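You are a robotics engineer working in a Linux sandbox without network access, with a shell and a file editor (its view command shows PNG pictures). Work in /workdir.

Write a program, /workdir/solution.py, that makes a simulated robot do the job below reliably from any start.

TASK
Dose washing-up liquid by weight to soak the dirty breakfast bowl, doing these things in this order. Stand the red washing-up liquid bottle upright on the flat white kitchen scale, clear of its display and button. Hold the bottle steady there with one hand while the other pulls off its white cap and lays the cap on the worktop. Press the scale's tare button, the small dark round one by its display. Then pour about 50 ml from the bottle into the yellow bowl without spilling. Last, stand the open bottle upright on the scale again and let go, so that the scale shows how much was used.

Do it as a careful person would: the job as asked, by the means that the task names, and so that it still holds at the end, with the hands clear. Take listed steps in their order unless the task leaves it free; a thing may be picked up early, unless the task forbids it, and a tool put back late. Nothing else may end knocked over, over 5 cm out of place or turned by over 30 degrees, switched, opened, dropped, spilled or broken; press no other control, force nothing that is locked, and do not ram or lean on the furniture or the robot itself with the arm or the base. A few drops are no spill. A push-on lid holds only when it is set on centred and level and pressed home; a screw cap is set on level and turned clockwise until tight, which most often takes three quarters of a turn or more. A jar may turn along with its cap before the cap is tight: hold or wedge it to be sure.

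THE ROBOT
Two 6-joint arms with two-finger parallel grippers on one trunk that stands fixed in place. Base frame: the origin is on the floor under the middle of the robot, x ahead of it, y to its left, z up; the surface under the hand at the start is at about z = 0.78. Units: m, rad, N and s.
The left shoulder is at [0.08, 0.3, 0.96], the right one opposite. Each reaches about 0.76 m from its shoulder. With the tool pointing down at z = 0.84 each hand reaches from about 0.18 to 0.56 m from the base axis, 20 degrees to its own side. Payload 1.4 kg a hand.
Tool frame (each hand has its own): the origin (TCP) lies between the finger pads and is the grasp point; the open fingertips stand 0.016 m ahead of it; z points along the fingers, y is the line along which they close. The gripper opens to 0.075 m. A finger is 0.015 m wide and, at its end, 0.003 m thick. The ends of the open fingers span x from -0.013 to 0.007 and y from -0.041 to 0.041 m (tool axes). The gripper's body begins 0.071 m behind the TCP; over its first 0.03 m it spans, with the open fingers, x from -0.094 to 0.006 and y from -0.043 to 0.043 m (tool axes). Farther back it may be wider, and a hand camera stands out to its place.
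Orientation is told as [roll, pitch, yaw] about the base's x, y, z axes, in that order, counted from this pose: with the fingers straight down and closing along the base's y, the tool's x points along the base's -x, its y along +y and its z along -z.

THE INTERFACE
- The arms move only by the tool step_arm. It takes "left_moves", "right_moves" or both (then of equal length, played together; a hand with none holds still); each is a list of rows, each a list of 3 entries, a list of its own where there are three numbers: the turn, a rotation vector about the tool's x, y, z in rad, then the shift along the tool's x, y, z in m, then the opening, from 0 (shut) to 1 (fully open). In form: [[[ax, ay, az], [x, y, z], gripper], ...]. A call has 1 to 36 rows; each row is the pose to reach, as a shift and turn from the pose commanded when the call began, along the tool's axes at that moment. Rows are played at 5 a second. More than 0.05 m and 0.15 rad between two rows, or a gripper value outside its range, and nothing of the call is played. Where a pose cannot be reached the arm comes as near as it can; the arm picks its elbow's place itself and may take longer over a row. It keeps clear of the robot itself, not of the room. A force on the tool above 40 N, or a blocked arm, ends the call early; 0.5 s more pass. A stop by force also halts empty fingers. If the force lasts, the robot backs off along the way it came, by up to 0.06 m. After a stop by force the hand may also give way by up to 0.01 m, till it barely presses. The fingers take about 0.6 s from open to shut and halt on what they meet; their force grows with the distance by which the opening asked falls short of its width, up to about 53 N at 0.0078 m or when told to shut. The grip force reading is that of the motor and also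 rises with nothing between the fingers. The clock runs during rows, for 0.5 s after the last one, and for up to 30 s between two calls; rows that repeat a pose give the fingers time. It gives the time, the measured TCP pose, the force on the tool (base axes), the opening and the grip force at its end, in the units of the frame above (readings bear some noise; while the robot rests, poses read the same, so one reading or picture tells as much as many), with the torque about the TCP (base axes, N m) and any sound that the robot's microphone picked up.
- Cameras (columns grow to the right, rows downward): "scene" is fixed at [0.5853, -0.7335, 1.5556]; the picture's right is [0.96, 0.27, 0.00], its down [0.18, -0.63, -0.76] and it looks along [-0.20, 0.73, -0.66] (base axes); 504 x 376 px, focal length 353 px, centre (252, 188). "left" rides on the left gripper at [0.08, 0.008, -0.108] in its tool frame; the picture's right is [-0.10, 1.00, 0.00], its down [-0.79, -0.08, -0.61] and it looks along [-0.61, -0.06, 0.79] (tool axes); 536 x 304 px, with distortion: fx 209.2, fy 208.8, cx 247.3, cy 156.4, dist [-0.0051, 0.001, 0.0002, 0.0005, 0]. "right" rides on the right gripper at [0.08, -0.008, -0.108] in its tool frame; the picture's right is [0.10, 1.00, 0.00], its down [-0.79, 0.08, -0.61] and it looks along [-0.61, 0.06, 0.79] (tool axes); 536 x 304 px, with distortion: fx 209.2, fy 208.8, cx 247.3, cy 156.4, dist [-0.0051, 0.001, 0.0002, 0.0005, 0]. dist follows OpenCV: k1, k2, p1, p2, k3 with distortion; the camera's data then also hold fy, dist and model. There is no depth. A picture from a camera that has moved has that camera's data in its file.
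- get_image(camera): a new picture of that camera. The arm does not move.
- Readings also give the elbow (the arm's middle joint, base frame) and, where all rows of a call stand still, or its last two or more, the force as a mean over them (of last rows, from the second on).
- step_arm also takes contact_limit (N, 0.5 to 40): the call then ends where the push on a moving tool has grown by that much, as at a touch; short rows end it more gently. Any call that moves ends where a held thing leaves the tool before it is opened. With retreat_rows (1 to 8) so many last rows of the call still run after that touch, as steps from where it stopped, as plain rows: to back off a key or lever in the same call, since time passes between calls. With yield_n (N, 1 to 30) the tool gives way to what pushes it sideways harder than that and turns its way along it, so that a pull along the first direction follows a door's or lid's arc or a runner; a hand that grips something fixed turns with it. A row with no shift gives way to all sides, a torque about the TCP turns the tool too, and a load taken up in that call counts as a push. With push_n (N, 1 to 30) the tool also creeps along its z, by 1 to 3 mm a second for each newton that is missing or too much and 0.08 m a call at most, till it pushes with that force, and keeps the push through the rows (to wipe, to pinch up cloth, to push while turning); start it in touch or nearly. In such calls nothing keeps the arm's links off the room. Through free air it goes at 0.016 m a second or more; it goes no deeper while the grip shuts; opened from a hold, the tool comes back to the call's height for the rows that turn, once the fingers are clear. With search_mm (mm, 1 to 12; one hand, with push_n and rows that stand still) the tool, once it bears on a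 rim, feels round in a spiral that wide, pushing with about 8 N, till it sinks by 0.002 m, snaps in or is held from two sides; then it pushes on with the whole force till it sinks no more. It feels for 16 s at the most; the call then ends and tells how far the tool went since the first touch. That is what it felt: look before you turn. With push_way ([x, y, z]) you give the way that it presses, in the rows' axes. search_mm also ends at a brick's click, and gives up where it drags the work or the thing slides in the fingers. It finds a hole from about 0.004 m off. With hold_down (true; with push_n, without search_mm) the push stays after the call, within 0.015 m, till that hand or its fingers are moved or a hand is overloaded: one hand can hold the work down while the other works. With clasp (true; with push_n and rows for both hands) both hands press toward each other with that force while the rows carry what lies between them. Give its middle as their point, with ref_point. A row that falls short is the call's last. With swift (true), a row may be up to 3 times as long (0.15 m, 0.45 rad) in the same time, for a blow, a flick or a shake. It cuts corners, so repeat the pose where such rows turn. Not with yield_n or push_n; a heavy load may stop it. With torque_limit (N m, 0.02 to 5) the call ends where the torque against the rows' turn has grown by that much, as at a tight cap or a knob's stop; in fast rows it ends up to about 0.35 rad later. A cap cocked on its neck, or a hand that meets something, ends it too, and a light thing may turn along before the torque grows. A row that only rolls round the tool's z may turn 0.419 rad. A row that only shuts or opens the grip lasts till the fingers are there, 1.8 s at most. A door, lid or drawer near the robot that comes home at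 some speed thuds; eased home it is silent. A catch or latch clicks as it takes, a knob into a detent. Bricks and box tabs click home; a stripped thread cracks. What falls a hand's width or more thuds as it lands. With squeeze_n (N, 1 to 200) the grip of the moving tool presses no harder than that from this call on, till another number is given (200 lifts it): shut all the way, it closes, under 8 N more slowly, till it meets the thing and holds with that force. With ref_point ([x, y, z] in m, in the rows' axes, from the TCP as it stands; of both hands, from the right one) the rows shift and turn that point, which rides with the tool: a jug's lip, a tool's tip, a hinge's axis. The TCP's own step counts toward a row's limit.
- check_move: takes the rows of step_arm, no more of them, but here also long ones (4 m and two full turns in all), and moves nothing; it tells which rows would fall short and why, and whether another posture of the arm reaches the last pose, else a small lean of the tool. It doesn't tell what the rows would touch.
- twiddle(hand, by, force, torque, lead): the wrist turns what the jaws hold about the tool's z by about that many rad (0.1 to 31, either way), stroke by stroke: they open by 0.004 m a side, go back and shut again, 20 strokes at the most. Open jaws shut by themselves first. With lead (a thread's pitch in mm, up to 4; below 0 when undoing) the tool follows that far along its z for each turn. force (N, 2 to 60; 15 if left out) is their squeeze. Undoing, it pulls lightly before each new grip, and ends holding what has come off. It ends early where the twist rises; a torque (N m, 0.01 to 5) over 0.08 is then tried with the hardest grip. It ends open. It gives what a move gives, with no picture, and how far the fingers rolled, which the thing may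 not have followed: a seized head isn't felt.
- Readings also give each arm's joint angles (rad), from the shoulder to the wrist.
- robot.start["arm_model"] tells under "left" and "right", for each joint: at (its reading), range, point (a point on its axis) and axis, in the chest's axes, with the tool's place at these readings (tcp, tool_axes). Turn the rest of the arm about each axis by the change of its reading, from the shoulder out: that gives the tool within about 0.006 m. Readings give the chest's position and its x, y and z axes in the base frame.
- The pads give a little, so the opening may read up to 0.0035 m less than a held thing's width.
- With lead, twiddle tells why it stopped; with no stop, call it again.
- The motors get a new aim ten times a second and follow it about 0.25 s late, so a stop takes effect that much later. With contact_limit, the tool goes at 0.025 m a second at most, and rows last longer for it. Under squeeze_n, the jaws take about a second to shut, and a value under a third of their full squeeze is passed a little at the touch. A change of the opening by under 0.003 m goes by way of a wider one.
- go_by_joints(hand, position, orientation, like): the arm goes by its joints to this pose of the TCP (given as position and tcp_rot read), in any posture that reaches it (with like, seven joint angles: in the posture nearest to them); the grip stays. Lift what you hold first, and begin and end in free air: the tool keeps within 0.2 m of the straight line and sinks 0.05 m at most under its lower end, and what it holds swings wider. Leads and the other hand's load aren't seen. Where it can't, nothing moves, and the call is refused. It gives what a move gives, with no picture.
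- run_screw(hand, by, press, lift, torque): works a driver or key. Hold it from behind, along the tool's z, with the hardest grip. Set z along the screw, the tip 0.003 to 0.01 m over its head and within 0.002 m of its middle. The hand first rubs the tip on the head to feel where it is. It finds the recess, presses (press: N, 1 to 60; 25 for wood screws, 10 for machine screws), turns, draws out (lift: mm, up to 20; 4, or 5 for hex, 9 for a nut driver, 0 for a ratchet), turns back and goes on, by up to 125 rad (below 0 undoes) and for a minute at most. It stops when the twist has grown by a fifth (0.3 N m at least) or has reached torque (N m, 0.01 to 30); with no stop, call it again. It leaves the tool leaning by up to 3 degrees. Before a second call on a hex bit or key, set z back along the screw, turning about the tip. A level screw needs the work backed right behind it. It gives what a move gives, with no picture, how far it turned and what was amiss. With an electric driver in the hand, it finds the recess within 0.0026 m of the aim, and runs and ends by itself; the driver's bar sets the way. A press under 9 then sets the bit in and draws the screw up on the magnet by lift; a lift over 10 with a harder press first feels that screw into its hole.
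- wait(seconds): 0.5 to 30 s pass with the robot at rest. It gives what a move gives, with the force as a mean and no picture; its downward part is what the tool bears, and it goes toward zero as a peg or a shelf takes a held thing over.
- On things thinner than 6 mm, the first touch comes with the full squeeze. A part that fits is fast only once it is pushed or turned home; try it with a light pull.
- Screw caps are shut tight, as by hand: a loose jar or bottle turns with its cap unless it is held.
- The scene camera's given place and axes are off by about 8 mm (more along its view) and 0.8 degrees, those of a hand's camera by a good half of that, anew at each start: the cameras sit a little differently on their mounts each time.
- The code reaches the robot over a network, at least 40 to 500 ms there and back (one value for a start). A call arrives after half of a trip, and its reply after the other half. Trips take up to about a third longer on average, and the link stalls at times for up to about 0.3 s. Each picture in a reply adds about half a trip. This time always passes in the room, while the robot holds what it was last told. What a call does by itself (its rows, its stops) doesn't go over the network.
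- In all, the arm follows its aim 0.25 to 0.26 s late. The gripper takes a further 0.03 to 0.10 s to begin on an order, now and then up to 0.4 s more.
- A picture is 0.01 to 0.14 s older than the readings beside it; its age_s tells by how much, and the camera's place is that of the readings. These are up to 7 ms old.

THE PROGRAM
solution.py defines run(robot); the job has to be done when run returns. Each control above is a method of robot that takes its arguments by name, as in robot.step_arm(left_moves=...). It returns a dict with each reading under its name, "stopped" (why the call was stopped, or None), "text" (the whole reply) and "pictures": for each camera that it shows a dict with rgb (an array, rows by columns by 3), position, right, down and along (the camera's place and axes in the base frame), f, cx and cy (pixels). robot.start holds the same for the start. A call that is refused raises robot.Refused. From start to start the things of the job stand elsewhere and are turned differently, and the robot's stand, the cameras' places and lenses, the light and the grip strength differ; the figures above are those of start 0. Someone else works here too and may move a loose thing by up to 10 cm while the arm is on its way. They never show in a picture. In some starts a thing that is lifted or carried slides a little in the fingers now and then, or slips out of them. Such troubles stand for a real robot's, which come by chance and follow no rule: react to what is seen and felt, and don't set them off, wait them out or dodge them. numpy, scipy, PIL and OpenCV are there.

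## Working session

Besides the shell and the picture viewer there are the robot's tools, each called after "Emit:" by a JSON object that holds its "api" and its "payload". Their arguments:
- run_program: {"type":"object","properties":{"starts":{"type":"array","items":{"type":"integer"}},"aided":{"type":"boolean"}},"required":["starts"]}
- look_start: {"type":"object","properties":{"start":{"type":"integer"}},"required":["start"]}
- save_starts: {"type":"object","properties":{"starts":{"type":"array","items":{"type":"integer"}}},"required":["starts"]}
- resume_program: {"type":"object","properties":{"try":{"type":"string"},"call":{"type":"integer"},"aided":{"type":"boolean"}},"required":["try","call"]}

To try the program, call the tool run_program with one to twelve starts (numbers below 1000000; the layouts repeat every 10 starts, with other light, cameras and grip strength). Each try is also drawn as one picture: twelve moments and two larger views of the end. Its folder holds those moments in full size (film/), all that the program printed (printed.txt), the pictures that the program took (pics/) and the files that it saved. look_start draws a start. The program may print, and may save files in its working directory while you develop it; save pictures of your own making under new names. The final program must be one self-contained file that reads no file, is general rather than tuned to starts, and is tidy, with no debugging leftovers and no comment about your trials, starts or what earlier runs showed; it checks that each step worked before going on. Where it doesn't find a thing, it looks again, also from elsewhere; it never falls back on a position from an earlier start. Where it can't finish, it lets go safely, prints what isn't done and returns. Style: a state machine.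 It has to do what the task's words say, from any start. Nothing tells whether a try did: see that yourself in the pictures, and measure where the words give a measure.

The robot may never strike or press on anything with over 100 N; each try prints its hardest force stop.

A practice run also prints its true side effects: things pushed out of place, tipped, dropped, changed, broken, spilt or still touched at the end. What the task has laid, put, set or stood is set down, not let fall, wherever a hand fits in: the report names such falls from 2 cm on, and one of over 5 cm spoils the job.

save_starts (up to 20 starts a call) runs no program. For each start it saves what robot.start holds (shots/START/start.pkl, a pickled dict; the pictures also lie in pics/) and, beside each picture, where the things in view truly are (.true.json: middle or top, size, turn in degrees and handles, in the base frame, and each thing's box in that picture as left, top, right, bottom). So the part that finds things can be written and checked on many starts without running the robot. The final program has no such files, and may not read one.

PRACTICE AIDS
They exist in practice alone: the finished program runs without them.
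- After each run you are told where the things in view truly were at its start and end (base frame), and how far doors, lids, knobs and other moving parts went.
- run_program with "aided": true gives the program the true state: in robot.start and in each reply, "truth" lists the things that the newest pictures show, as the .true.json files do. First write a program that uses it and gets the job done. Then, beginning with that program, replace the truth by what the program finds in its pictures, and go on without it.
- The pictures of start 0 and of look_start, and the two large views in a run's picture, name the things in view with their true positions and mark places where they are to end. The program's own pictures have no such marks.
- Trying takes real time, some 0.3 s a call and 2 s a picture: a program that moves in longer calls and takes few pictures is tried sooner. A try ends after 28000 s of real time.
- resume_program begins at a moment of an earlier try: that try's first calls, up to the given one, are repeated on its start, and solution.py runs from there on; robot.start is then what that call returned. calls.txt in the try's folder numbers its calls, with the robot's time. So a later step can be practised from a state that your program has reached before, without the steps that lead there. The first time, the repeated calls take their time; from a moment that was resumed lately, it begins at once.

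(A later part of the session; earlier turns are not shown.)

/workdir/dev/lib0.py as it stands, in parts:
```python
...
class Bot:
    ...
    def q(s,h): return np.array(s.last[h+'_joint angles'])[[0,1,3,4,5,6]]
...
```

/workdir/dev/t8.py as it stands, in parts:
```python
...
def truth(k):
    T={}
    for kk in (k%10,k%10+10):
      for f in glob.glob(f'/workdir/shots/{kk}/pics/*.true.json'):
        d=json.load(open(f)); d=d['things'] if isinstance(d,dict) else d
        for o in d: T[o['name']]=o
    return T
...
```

View /workdir/dev/a.png

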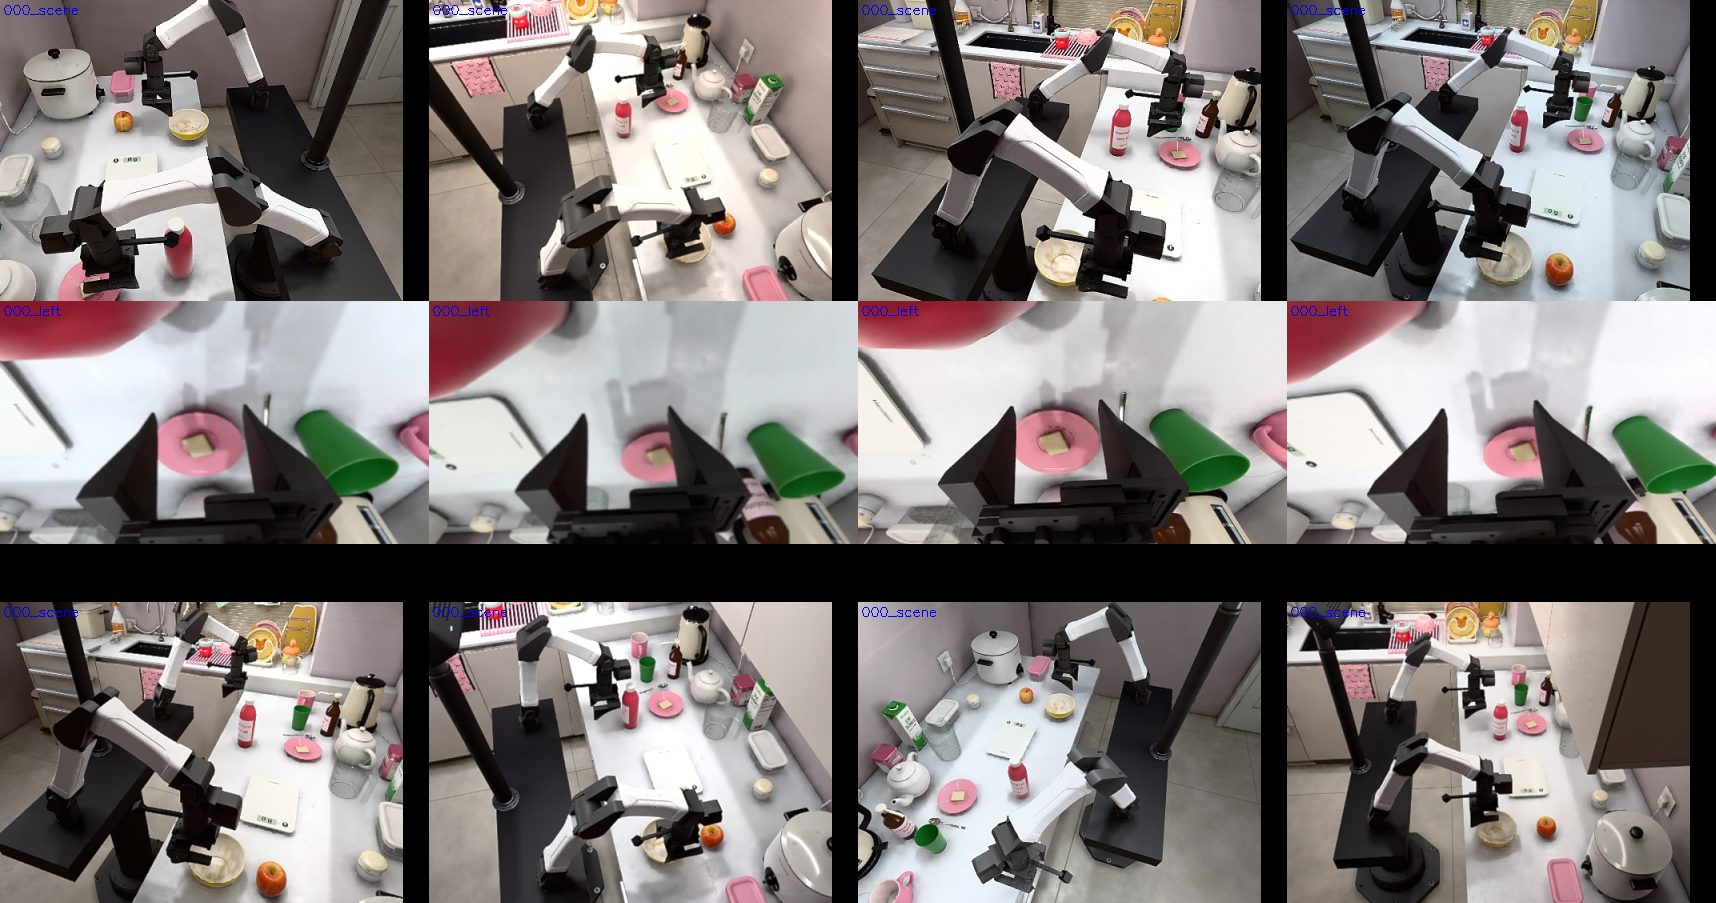

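```bash
mkdir -p /workdir/src && cd /workdir && cat > src/a_head.py <<'EOF'
"""Dose washing-up liquid into the breakfast bowl, by weight.

The job is a state machine (class Job).  The left hand stands the bottle on the
scale and holds it there; the right hand uncaps it, tares the scale, pours and
puts the bottle back.  Things are found by fitting their known shapes to the
pictures, and each is looked at again just before it is touched.
"""
import copy

import cv2
import numpy as np
from scipy.optimize import least_squares, minimize
from scipy.spatial.transform import Rotation

DEG = np.pi / 180
UP = np.array([0.0, 0.0, 1.0])

# Shapes of the things, in metres.
WORKTOP = 0.78
BOTTLE_PROFILE = np.array([(0.004, 0.0325), (0.146, 0.0325), (0.171, 0.027), (0.189, 0.014), (0.21, 0.014)])
BOTTLE_WIDTH, BOTTLE_HEIGHT, BOTTLE_WEIGHT_N = 0.065, 0.21, 2.4
LABEL_SPAN = (0.035, 0.138)
CAP_WIDTH, CAP_HEIGHT, CAP_GRIP_HEIGHT = 0.034, 0.018, 0.207
BOWL_RADIUS, BOWL_HEIGHT = 0.075, 0.068
SCALE_SIZE, SCALE_TOP = (0.17, 0.22), WORKTOP + 0.018

EOF
cat > src/b_geom.py <<'EOF'

# ---------------------------------------------------------------- geometry

def unit(v):
    v = np.asarray(v, float)
    return v / np.maximum(np.linalg.norm(v, axis=-1, keepdims=True), 1e-12)


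def heading(angle):
    """Level unit vector(s) at this angle from the base's x."""
    return np.stack([np.cos(angle), np.sin(angle), np.zeros_like(angle)], -1)


def at_height(point, z):
    return np.array([point[0], point[1], z])


def turn(vector):
    """Rotation matrix of a rotation vector."""
    return cv2.Rodrigues(np.array(vector, float))[0]


def turn_vector(matrix):
    return Rotation.from_matrix(matrix).as_rotvec()


def turn_between(a, b):
    normal = np.cross(a, b)
    return turn(unit(normal) * np.arctan2(np.linalg.norm(normal), a @ b))


FINGERS_DOWN = np.diag([-1.0, 1.0, -1.0])


def aim(yaw, dip, roll=0.0):
    """Tool axes with the fingers heading along yaw, dipped below the level."""
    return turn([0, 0, yaw]) @ turn([0, dip - np.pi / 2, 0]) @ FINGERS_DOWN @ turn([0, 0, roll])


def grid(*axes):
    return np.stack(np.meshgrid(*axes, indexing="ij"), -1)


def gap_between(a, b):
    """Least distance between two sets of spheres (x, y, z, radius)."""
    return (np.linalg.norm(a[:, None, :3] - b[None, :, :3], axis=2) - a[:, None, 3] - b[None, :, 3]).min()


def bottle_spheres(foot, axis=UP):
    sizes = ((0.034, 0.034), (0.07, 0.034), (0.11, 0.034), (0.148, 0.034), (0.2, 0.019))
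    return np.array([np.r_[foot + height * axis, radius] for height, radius in sizes])


def bowl_spheres(rim):
    ring = rim - 0.02 * UP + (BOWL_RADIUS - 0.02) * heading(np.arange(0, 360, 30) * DEG)
    return np.c_[np.vstack([ring, rim - 0.02 * UP]), np.full(13, 0.028)]


HAND_SPHERES = np.array(
    [(x, side * y, z, radius) for side in (1, -1) for x, y, z, radius in (
        (0, 0.04, 0.012, 0.004), (-0.01, 0.055, -0.05, 0.015), (-0.085, 0.055, -0.068, 0.012),
        (-0.05, 0.05, -0.072, 0.015))]
    + [(-0.01, 0, -0.08, 0.018), (-0.085, 0, -0.074, 0.011), (-0.075, 0, -0.09, 0.022), (-0.044, 0, -0.11, 0.035),
       (-0.044, 0, -0.16, 0.04), (0.08, 0, -0.11, 0.02), (0.03, 0, -0.125, 0.012)])


class Kinematics:
    """Closed-form model of one arm: yaw, shoulder, elbow, wrist pitch, wrist bend, roll."""

    def __init__(self, model, chest):
        joints = [0, 1, 3, 4, 5, 6]
        reading, limits, axis = (np.array(model[key])[joints] for key in ("at", "range", "axis"))
        point = np.array(model["point"])[joints] + chest
        tcp, axes = np.array(model["tcp"]) + chest, np.array(model["tool_axes"]).T
        wrist = point[5] + axis[5] * ((point[4] - point[5]) @ axis[5])
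        self.root = at_height(point[0], point[1][2])
        self.links = np.linalg.norm(np.diff([self.root, *point[1:4], wrist], axis=0), axis=1)
        self.wrist_in_tool = axes.T @ (wrist - tcp)
        offset = np.r_[0, reading[1:4] - self.solve(tcp, axes)[1:4], np.pi / 2, 0]
        self.low, self.high = limits[:, 0] - offset, limits[:, 1] - offset
        self.low[0], self.high[0], self.low[2] = -2.5, 2.5, 0.2

    def solve(self, position, axes):
        """Joint angles for a tool pose, or None where it is too far."""
        reach, upper, fore, hand = self.links
        wrist = position + axes @ self.wrist_in_tool - self.root
        yaw = np.arctan2(wrist[1], wrist[0])
        local = turn([0, 0, -yaw]) @ axes
        pitch = (np.arctan2(local[0, 2], local[2, 2]) + 1) % (2 * np.pi) - 1
        bend = np.arcsin(np.clip(local[1, 2], -1, 1))
        rest = turn([bend, 0, 0]) @ turn([0, -pitch, 0]) @ local
        out, up = np.hypot(*wrist[:2]) - reach - hand * np.sin(pitch), wrist[2] - hand * np.cos(pitch)
        cosine = (out ** 2 + up ** 2 - upper ** 2 - fore ** 2) / (2 * upper * fore)
        if abs(cosine) > 1:
            return None
        elbow = np.arccos(cosine)
        shoulder = np.arctan2(out, up) - np.arctan2(fore * np.sin(elbow), upper + fore * cosine)
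        return np.array([yaw, shoulder, elbow, pitch - shoulder - elbow, bend, np.arctan2(rest[1, 0], rest[0, 0])])

    def chain(self, q):
        """Places of shoulder, elbow and both wrist joints, and the tool's pose."""
        angles = np.r_[np.pi / 2, np.cumsum(q[1:4])][:, None]
        steps = self.links[:, None] * (np.sin(angles) * heading(q[0]) + np.cos(angles) * UP)
        joints = self.root + np.cumsum(steps, axis=0)
        axes = turn([0, 0, q[0]]) @ turn([0, angles[3, 0], 0]) @ turn([-q[4], 0, 0]) @ turn([0, 0, q[5]])
        return joints, joints[3] - axes @ self.wrist_in_tool, axes

    def pose(self, q):
        return self.chain(q)[1:]

    def margin(self, q):
        """Angle left to the nearest joint limit."""
        return -1.0 if q is None else min((q - self.low).min(), (self.high - q).min())

    def spheres(self, q):
        joints, position, axes = self.chain(q)
        limbs = [a + (b - a) * t for a, b in (joints[:2], joints[1:3]) for t in (0.25, 0.5, 0.75, 1)]
        motor = joints[3] + 0.07 * np.cross(unit(joints[3] - joints[2]), heading(q[0] + np.pi / 2))
        return np.vstack([np.c_[position + HAND_SPHERES[:, :3] @ axes.T, HAND_SPHERES[:, 3]],
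                          np.c_[limbs + [motor], np.full(9, 0.042)]])

    def preload(self, q, lift):
        """Angles to command so that the soft joints rest at q while lifting this many newtons."""
        stiffness = np.array([80.0, 80.0, 80.0, 10.0, 10.0, 10.0])
        lever = (np.array([self.pose(q + step)[0][2] for step in 1e-5 * np.eye(6)]) - self.pose(q)[0][2]) / 1e-5
        return np.clip(q + lever * lift / stiffness, self.low + 0.005, self.high - 0.005)

    def bearing(self, point):
        return np.arctan2(point[1] - self.root[1], point[0] - self.root[0])

EOF
cat > dev/t9.py <<'EOF'
for f in 'a_head b_geom'.split(): exec(open(f'src/{f}.py').read())
import pickle,time
d=pickle.load(open('shots/1/start.pkl','rb'))
K={h:Kinematics(d['arm_model'][h],np.array(d['chest position'])) for h in('left','right')}
k=K['left']; R=Rotation.from_euler('xyz',d['left_tcp_rot']).as_matrix()@FINGERS_DOWN; q=k.solve(np.array(d['left_position']),R); print(q,k.pose(q)[0],d['left_position'],k.low,k.high,k.links)
t=time.time(); [k.spheres(q) for _ in range(1000)]; print(time.time()-t)
for z in (1.0,1.04,1.08,1.12,1.16):
    print(z,[(r,max([dp for dp in range(20,100) if k.margin(k.solve(at_height(k.root+[r,0,0],z),aim(0,dp*DEG)))>0.06],default=0)) for r in (.12,.16,.2,.24,.28,.34,.44)])
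print('min dip by yaw offset, z=.89')
for r in (.2,.25,.3,.34,.4,.5,.6):
    print(r,[(dy,min([dp for dp in range(5,60) if all(k.margin(k.solve(at_height(k.root+[r,0,0],.89)-b*heading(dy*DEG),aim(dy*DEG,dp*DEG)))>0.06 for b in (0,.05,.1))],default=99)) for dy in (0,-20,-35,-50,-65,-80,-100)])
EOF
python3 dev/t9.py
```

```text
[ 0.00364073  0.90533381  0.64528428  1.58600144  0.00502672 -0.00535927] [0.4971 0.3023 0.8877] [0.4971, 0.3023, 0.8877] [-2.5        -1.53603588  0.2        -1.29579078 -1.53588633 -2.05949   ] [2.5        2.05934412 2.81441981 1.77598922 1.53589367 2.05949   ] [0.02000025 0.26397375 0.25224958 0.07402509]
0.10770511627197266
1.0 [(0.12, 89), (0.16, 94), (0.2, 95), (0.24, 95), (0.28, 93), (0.34, 88), (0.44, 77)]
1.04 [(0.12, 72), (0.16, 80), (0.2, 83), (0.24, 84), (0.28, 84), (0.34, 81), (0.44, 71)]
1.08 [(0.12, 59), (0.16, 67), (0.2, 72), (0.24, 74), (0.28, 75), (0.34, 73), (0.44, 65)]
1.12 [(0.12, 50), (0.16, 57), (0.2, 62), (0.24, 65), (0.28, 66), (0.34, 65), (0.44, 58)]
1.16 [(0.12, 42), (0.16, 48), (0.2, 53), (0.24, 56), (0.28, 57), (0.34, 57), (0.44, 50)]
min dip by yaw offset, z=.89
0.2 [(0, 51), (-20, 37), (-35, 41), (-50, 48), (-65, 57), (-80, 99), (-100, 99)]
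0.25 [(0, 40), (-20, 28), (-35, 25), (-50, 36), (-65, 47), (-80, 99), (-100, 99)]
0.3 [(0, 34), (-20, 25), (-35, 9), (-50, 24), (-65, 39), (-80, 55), (-100, 99)]
0.34 [(0, 32), (-20, 23), (-35, 5), (-50, 15), (-65, 32), (-80, 50), (-100, 99)]
0.4 [(0, 24), (-20, 13), (-35, 5), (-50, 6), (-65, 24), (-80, 43), (-100, 99)]
0.5 [(0, 7), (-20, 5), (-35, 5), (-50, 5), (-65, 12), (-80, 99), (-100, 99)]
0.6 [(0, 5), (-20, 5), (-35, 5), (-50, 5), (-65, 99), (-80, 99), (-100, 99)]
```

```bash
cd /workdir && cat > src/c_view.py <<'EOF'

# ---------------------------------------------------------------- pictures

class View:
    """A picture with its camera; `hidden` marks the pixels that the robot covers."""

    def __init__(self, picture):
        self.rgb = np.asarray(picture["rgb"], np.float32)
        self.place = np.array(picture["position"], float)
        self.axes = Rotation.from_matrix(np.array([picture[k] for k in ("right", "down", "along")]).T).as_matrix()
        self.focal = np.array([picture["f"], picture.get("fy", picture["f"])])
        self.centre = np.array([picture["cx"], picture["cy"]]) - 0.5
        self.distortion = picture.get("dist", [0.0] * 5)
        self.hidden = np.zeros(self.rgb.shape[:2], np.float32)

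    def project(self, points):
        local = (points - self.place) @ self.axes
        x, y = np.moveaxis(local[..., :2] / np.maximum(local[..., 2:], 1e-3), -1, 0)
        k1, k2, p1, p2, _ = self.distortion
        x, y = np.clip(x, -9, 9), np.clip(y, -9, 9)
        r2 = np.minimum(x * x + y * y, 3)
        gain = 1 + k1 * r2 + k2 * r2 * r2
        bent = [x * gain + 2 * p1 * x * y + p2 * (r2 + 2 * x * x), y * gain + p1 * (r2 + 2 * y * y) + 2 * p2 * x * y]
        return np.stack(bent, -1) * self.focal + self.centre

    def shows(self, pixels):
        size = np.array(self.rgb.shape[1::-1])
        return ((pixels > 2) & (pixels < size - 3)).all(-1) & (sample(self.hidden, pixels) < 0.5)

    def moved(self, shift, rotation=(0, 0, 0)):
        view = copy.copy(self)
        view.place, view.axes = self.place + shift, turn(rotation) @ self.axes
        return view

    def hide_own_hand(self, position, axes, gap):
        finger = 1e-3 * np.array([(6, 0, 16), (6, 3.5, 16), (-9, 0, 12), (6, 8, -11), (6, 26, -52), (6, 26, -65),
                                  (-45, 0, -40), (-45, 26, -65), (6, 0, -65), (-45, 0, -65)]) + [0, gap / 2, 0]
        body = grid([0.006, -0.06], [-0.043, 0.043], [-0.062, -0.085]).reshape(-1, 3)
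        for part in (finger, finger * [1, -1, 1], body):
            outline = cv2.convexHull(self.project(position + part @ axes.T).round().astype(np.int32))
            cv2.fillConvexPoly(self.hidden, outline, 1)
            cv2.polylines(self.hidden, [outline], True, 1, 7)

    def hide_spheres(self, spheres):
        depths = (spheres[:, :3] - self.place) @ self.axes[:, 2]
        for pixel, radius, depth in zip(self.project(spheres[:, :3]), spheres[:, 3], depths):
            if depth > 0.1:
                cv2.circle(self.hidden, (int(pixel[0]), int(pixel[1])), int(self.focal[0] * radius / depth), 1, -1)


def sample(image, pixels):
    """Bilinear values of an image at an array of pixel places."""
    flat = pixels.reshape(-1, 2)
    padded = np.zeros((-(-len(flat) // 1024) * 1024, 2), np.float32)
    padded[:len(flat)] = flat
    values = cv2.remap(image, padded.reshape(-1, 1024, 2), None, cv2.INTER_LINEAR, borderMode=cv2.BORDER_REPLICATE)
    return values.reshape((-1,) + image.shape[2:])[:len(flat)].reshape(pixels.shape[:-1] + image.shape[2:])


def find_edges(image, pixels, normals, reach, sign=0):
    """The strongest edge along each normal (rising, falling or either), and its contrast."""
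    offsets = np.arange(-reach - 1, reach + 1.01, 0.25)
    profile = sample(image, pixels[:, None] + offsets[None, :, None] * normals[:, None])
    step, offsets = profile[:, 8:] - profile[:, :-8], offsets[4:-4]
    step = sign * step if sign else np.sqrt((step ** 2).reshape(step.shape[:2] + (-1,)).mean(2))
    best = (step * (1 - 0.3 * (offsets / reach) ** 2)).argmax(1)
    contrast = step[np.arange(len(step)), best] * ((best > 0) & (best < len(offsets) - 1))
    return pixels + offsets[best][:, None] * normals, contrast


def fit_mount(view, position, axes):
    """Shift and turn (tool axes) of a hand camera on its mount, from the outline of the open fingers."""
    view = copy.copy(view)
    view.place, view.axes = axes.T @ (view.place - position), axes.T @ view.axes
    outline = np.array([((6, 41.6, 11), (6, 45.5, -11.2)), ((6, 45.5, -11.2), (6, 62.3, -51)),
                        ((6, 62.7, -55), (6, 62.5, -63)), ((-27, 37.5, -15), (-12, 37.5, 4.5))]) * 1e-3
    points, normals = [], []
    for side in (1, -1):
        for a, b in outline * [1, side, 1]:
            along = unit(view.project(b) - view.project(a))
            points += [a + share * (b - a) for share in (0.15, 0.38, 0.62, 0.85)]
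            normals += [side * np.array([along[1], -along[0]])] * 4
        points += [[0.006, side * 0.0393, 0.016]] * 3
        normals += [[0.0, -1.0]] * 3
    points, normals, grey = np.array(points), np.array(normals), view.rgb.mean(2)
    shifts = 1e-3 * grid(np.arange(-12, 13, 1.5), np.arange(-12, 13, 1.5), np.arange(-18, 19, 2)).reshape(-1, 3)
    shifts = shifts @ view.axes.T
    pixels, levelled = view.project(points[None] - shifts[:, None]), np.clip(grey, 30, 130)
    scores = (sample(levelled, pixels + 3 * normals) - sample(levelled, pixels - 3 * normals)).mean(1)
    mount = np.r_[shifts[scores.argmax()], 0, 0, 0]

    def misses(x):
        return ((view.moved(x[:3], x[3:]).project(points) - edges) * normals).sum(1)[contrast > 15]

    for reach in (5, 3):
        edges, contrast = find_edges(grey, view.moved(mount[:3], mount[3:]).project(points), normals, reach, 1)
        mount = least_squares(lambda x: np.r_[misses(x) / 0.5, x[:3] / 0.008, x[3:] / 0.003], mount,
                              loss="soft_l1", x_scale=0.003).x
    return mount if (np.abs(misses(mount)) < 1).sum() > 0.5 * len(points) else None

EOF
cat > src/e_arm.py <<'EOF'

# ---------------------------------------------------------------- arms

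class Setback(Exception):
    """A step did not go as planned."""


class Arm:
    """One arm: its readings, the pose last commanded, and its ways of moving."""

    def __init__(self, robot, side, readings):
        self.robot, self.side, self.readings = robot, side, readings
        self.model = Kinematics(robot.start["arm_model"][side], np.array(robot.start["chest position"]))
        self.commanded = self.pose
        self.opening = 1.0
        self.load = 0.0
        self.mount = None
        self.other = None

    @property
    def position(self):
        return np.array(self.readings[self.side + "_position"])

    @property
    def pose(self):
        turned = Rotation.from_euler("xyz", self.readings[self.side + "_tcp_rot"]).as_matrix()
        return self.position, turned @ FINGERS_DOWN

    @property
    def gap(self):
        return self.readings[self.side + "_finger_gap"]

    @property
    def spheres(self):
        return self.model.spheres(self.angles(*self.pose))

    def holds(self, width):
        return self.opening == 0 and abs(self.gap - width) < 0.005

    def angles(self, position, axes):
        q = self.model.solve(position, axes)
        if q is None:
            raise Setback(f"a pose is out of the {self.side} arm's reach")
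        return q

    def look(self):
        view = View(self.robot.get_image(camera=self.side)["pictures"][self.side])
        position, axes = self.pose
        if self.mount is None and self.opening == 1:
            self.mount = fit_mount(view, position, axes)
        if self.mount is not None:
            view = view.moved(axes @ self.mount[:3], axes @ self.mount[3:])
        view.hide_own_hand(position, axes, self.gap)
        return view

    def joint_way(self, q, stride=0.04, swing=0.13, start=None):
        """Poses along the straight line in joint space to q."""
        start = self.angles(*self.commanded) if start is None else start
        count = 1
        while True:
            way = [self.model.pose(start + (q - start) * i / count) for i in range(count + 1)]
            excess = max(max(np.linalg.norm(b[0] - a[0]) / stride, np.linalg.norm(turn_vector(a[1].T @ b[1])) / swing)
                         for a, b in zip(way, way[1:]))
            if excess <= 1:
                return way[1:]
            count = int(count * excess) + 1

    def straight_way(self, position, axes, stride, swing=0.12):
        start, start_axes = self.commanded
        rotation = turn_vector(start_axes.T @ axes)
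        count = int(max(np.linalg.norm(position - start) / stride, np.linalg.norm(rotation) / swing)) + 1
        return [(start + (position - start) * share, start_axes @ turn(rotation * share))
                for share in np.arange(1, count + 1) / count]

    def follow(self, way):
        """Play a list of poses, and return what was heard meanwhile."""
        return " ".join(play({self: way[i:i + 36]}) for i in range(0, len(way), 36))

    def shift(self, offset, stride=0.025):
        return self.follow(self.straight_way(self.commanded[0] + offset, self.commanded[1], stride))

    def settle(self, position, axes, tolerance=0.002, stride=0.02, rounds=3):
        """Go straight to a nearby pose, correcting for sag and friction until the readings agree."""
        for _ in range(rounds):
            now, now_axes = self.pose
            goal = self.commanded[0] + position - now, self.commanded[1] @ now_axes.T @ axes
            self.follow(self.straight_way(*goal, stride))
            if np.linalg.norm(self.position - position) < tolerance:
                break

    def way_to(self, position, axes, lift=None, stride=0.04, swing=0.13):
        """The joint way to rest at a pose while lifting the load, or this many newtons."""
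        lift = self.load if lift is None else lift
        return self.joint_way(self.model.preload(self.angles(position, axes), lift), stride, swing)

    def go(self, position, axes, **how):
        return self.follow(self.way_to(position, axes, **how))

    def grip(self, opening):
        self.opening = opening
        return self.follow([self.commanded])

    def rise(self, height):
        """Go straight up, levelling the fingers only as far as the wrist demands."""
        position, axes = self.commanded
        across = heading(self.model.bearing(position) + np.pi / 2)
        way = []
        for z in np.arange(position[2] + 0.02, height + 0.02, 0.02):
            for lean in (0, 0.03, 0.06, 0.09, 0.12):
                pose = at_height(position, z), turn(-lean * across) @ axes
                if self.model.margin(self.model.solve(*pose)) > 0.05:
                    way.append(pose)
                    axes = pose[1]
                    break
            else:
                break
        self.follow(way)

    def lookout(self, inward=25 * DEG, out=0.2):
        """A pose above everything on the worktop, from which the camera overlooks it."""
        yaw = -inward if self.side == "left" else inward
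        return at_height(self.model.root + out * heading(yaw), WORKTOP + 0.3), aim(yaw, 70 * DEG)


def play(ways):
    """Play equally long lists of poses, one for each moving arm, and return what was heard."""
    moves = {}
    for arm, way in ways.items():
        start, axes = arm.commanded
        moves[arm.side + "_moves"] = [[turn_vector(axes.T @ pose[1]).tolist(), (axes.T @ (pose[0] - start)).tolist(),
                                       arm.opening] for pose in way]
    arm = next(iter(ways))
    reply = arm.robot.step_arm(**moves)
    arm.readings.update(reply)
    trouble = reply["stopped"] or ("out of reach" in reply["text"] and "the arm fell short")
    for arm, way in ways.items():
        arm.commanded = arm.pose if trouble else way[-1]
    if trouble:
        raise Setback(trouble)
    return " ".join(line for line in reply["text"].splitlines() if line.startswith("heard"))

EOF
cat > dev/wrap.py <<'EOF'

# ---- dev wrapper
import pickle, time
np.set_printoptions(precision=4,suppress=True,linewidth=200)
class Proxy:
    def __init__(s,r):
        s.r=r; s.start=r.start; s.Refused=r.Refused; s.log=[]; s.state={}; s.truth={}; s.n=0; s.note('start',{},r.start)
    def note(s,name,kw,rep):
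        s.n+=1; s.state.update({k:v for k,v in rep.items() if k.startswith(('left_','right_','time_s'))}); tr=rep.get('truth')
        for o in ((tr['things'] if isinstance(tr,dict) else tr) if tr else []): s.truth[o['name']]=o
        d=dict(rep); d.update(n=s.n,call=name,kw=kw,state=dict(s.state),known=dict(s.truth)); s.log.append(d); return rep
    def __getattr__(s,name): return lambda **kw: s.note(name,kw,getattr(s.r,name)(**kw))
    def T(s,name,key='centre'): return np.array(s.truth[name][key])
_run=globals().get('main') or run
def run(robot):
    global P
    P=Proxy(robot)
    try: _run(P)
    finally: pickle.dump(P.log,open('log.pkl','wb'))
EOF
cat > dev/g1.py <<'EOF'
def main(robot):
    rd=dict(robot.start); L=Arm(robot,'left',rd); R=Arm(robot,'right',rd)
    for a in (L,R): a.rise(1.04); a.go(*a.lookout())
    L.look(); R.look(); robot.get_image(camera='scene'); print(L.mount is not None,R.mount is not None)
    B=robot.T('washing-up liquid bottle'); T=robot.T('kitchen scale tare button')
    yaw=R.model.bearing(T); R.opening=0; R.go(T+0.13*UP-0.09*heading(yaw),aim(yaw,40*DEG,60*DEG)); R.look()
    yaw=L.model.bearing(B)-35*DEG
    L.go(at_height(B,1.06)-0.16*heading(yaw),aim(yaw,35*DEG)); L.look(); print(B,robot.T('washing-up liquid bottle'))
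EOF
cat > dev/mk2.sh <<'EOF'
cd /workdir; cat src/*.py $1 dev/wrap.py > solution.py; python3 -m py_compile solution.py; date
EOF
sh dev/mk2.sh dev/g1.py
```

```text
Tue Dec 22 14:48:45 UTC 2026
```

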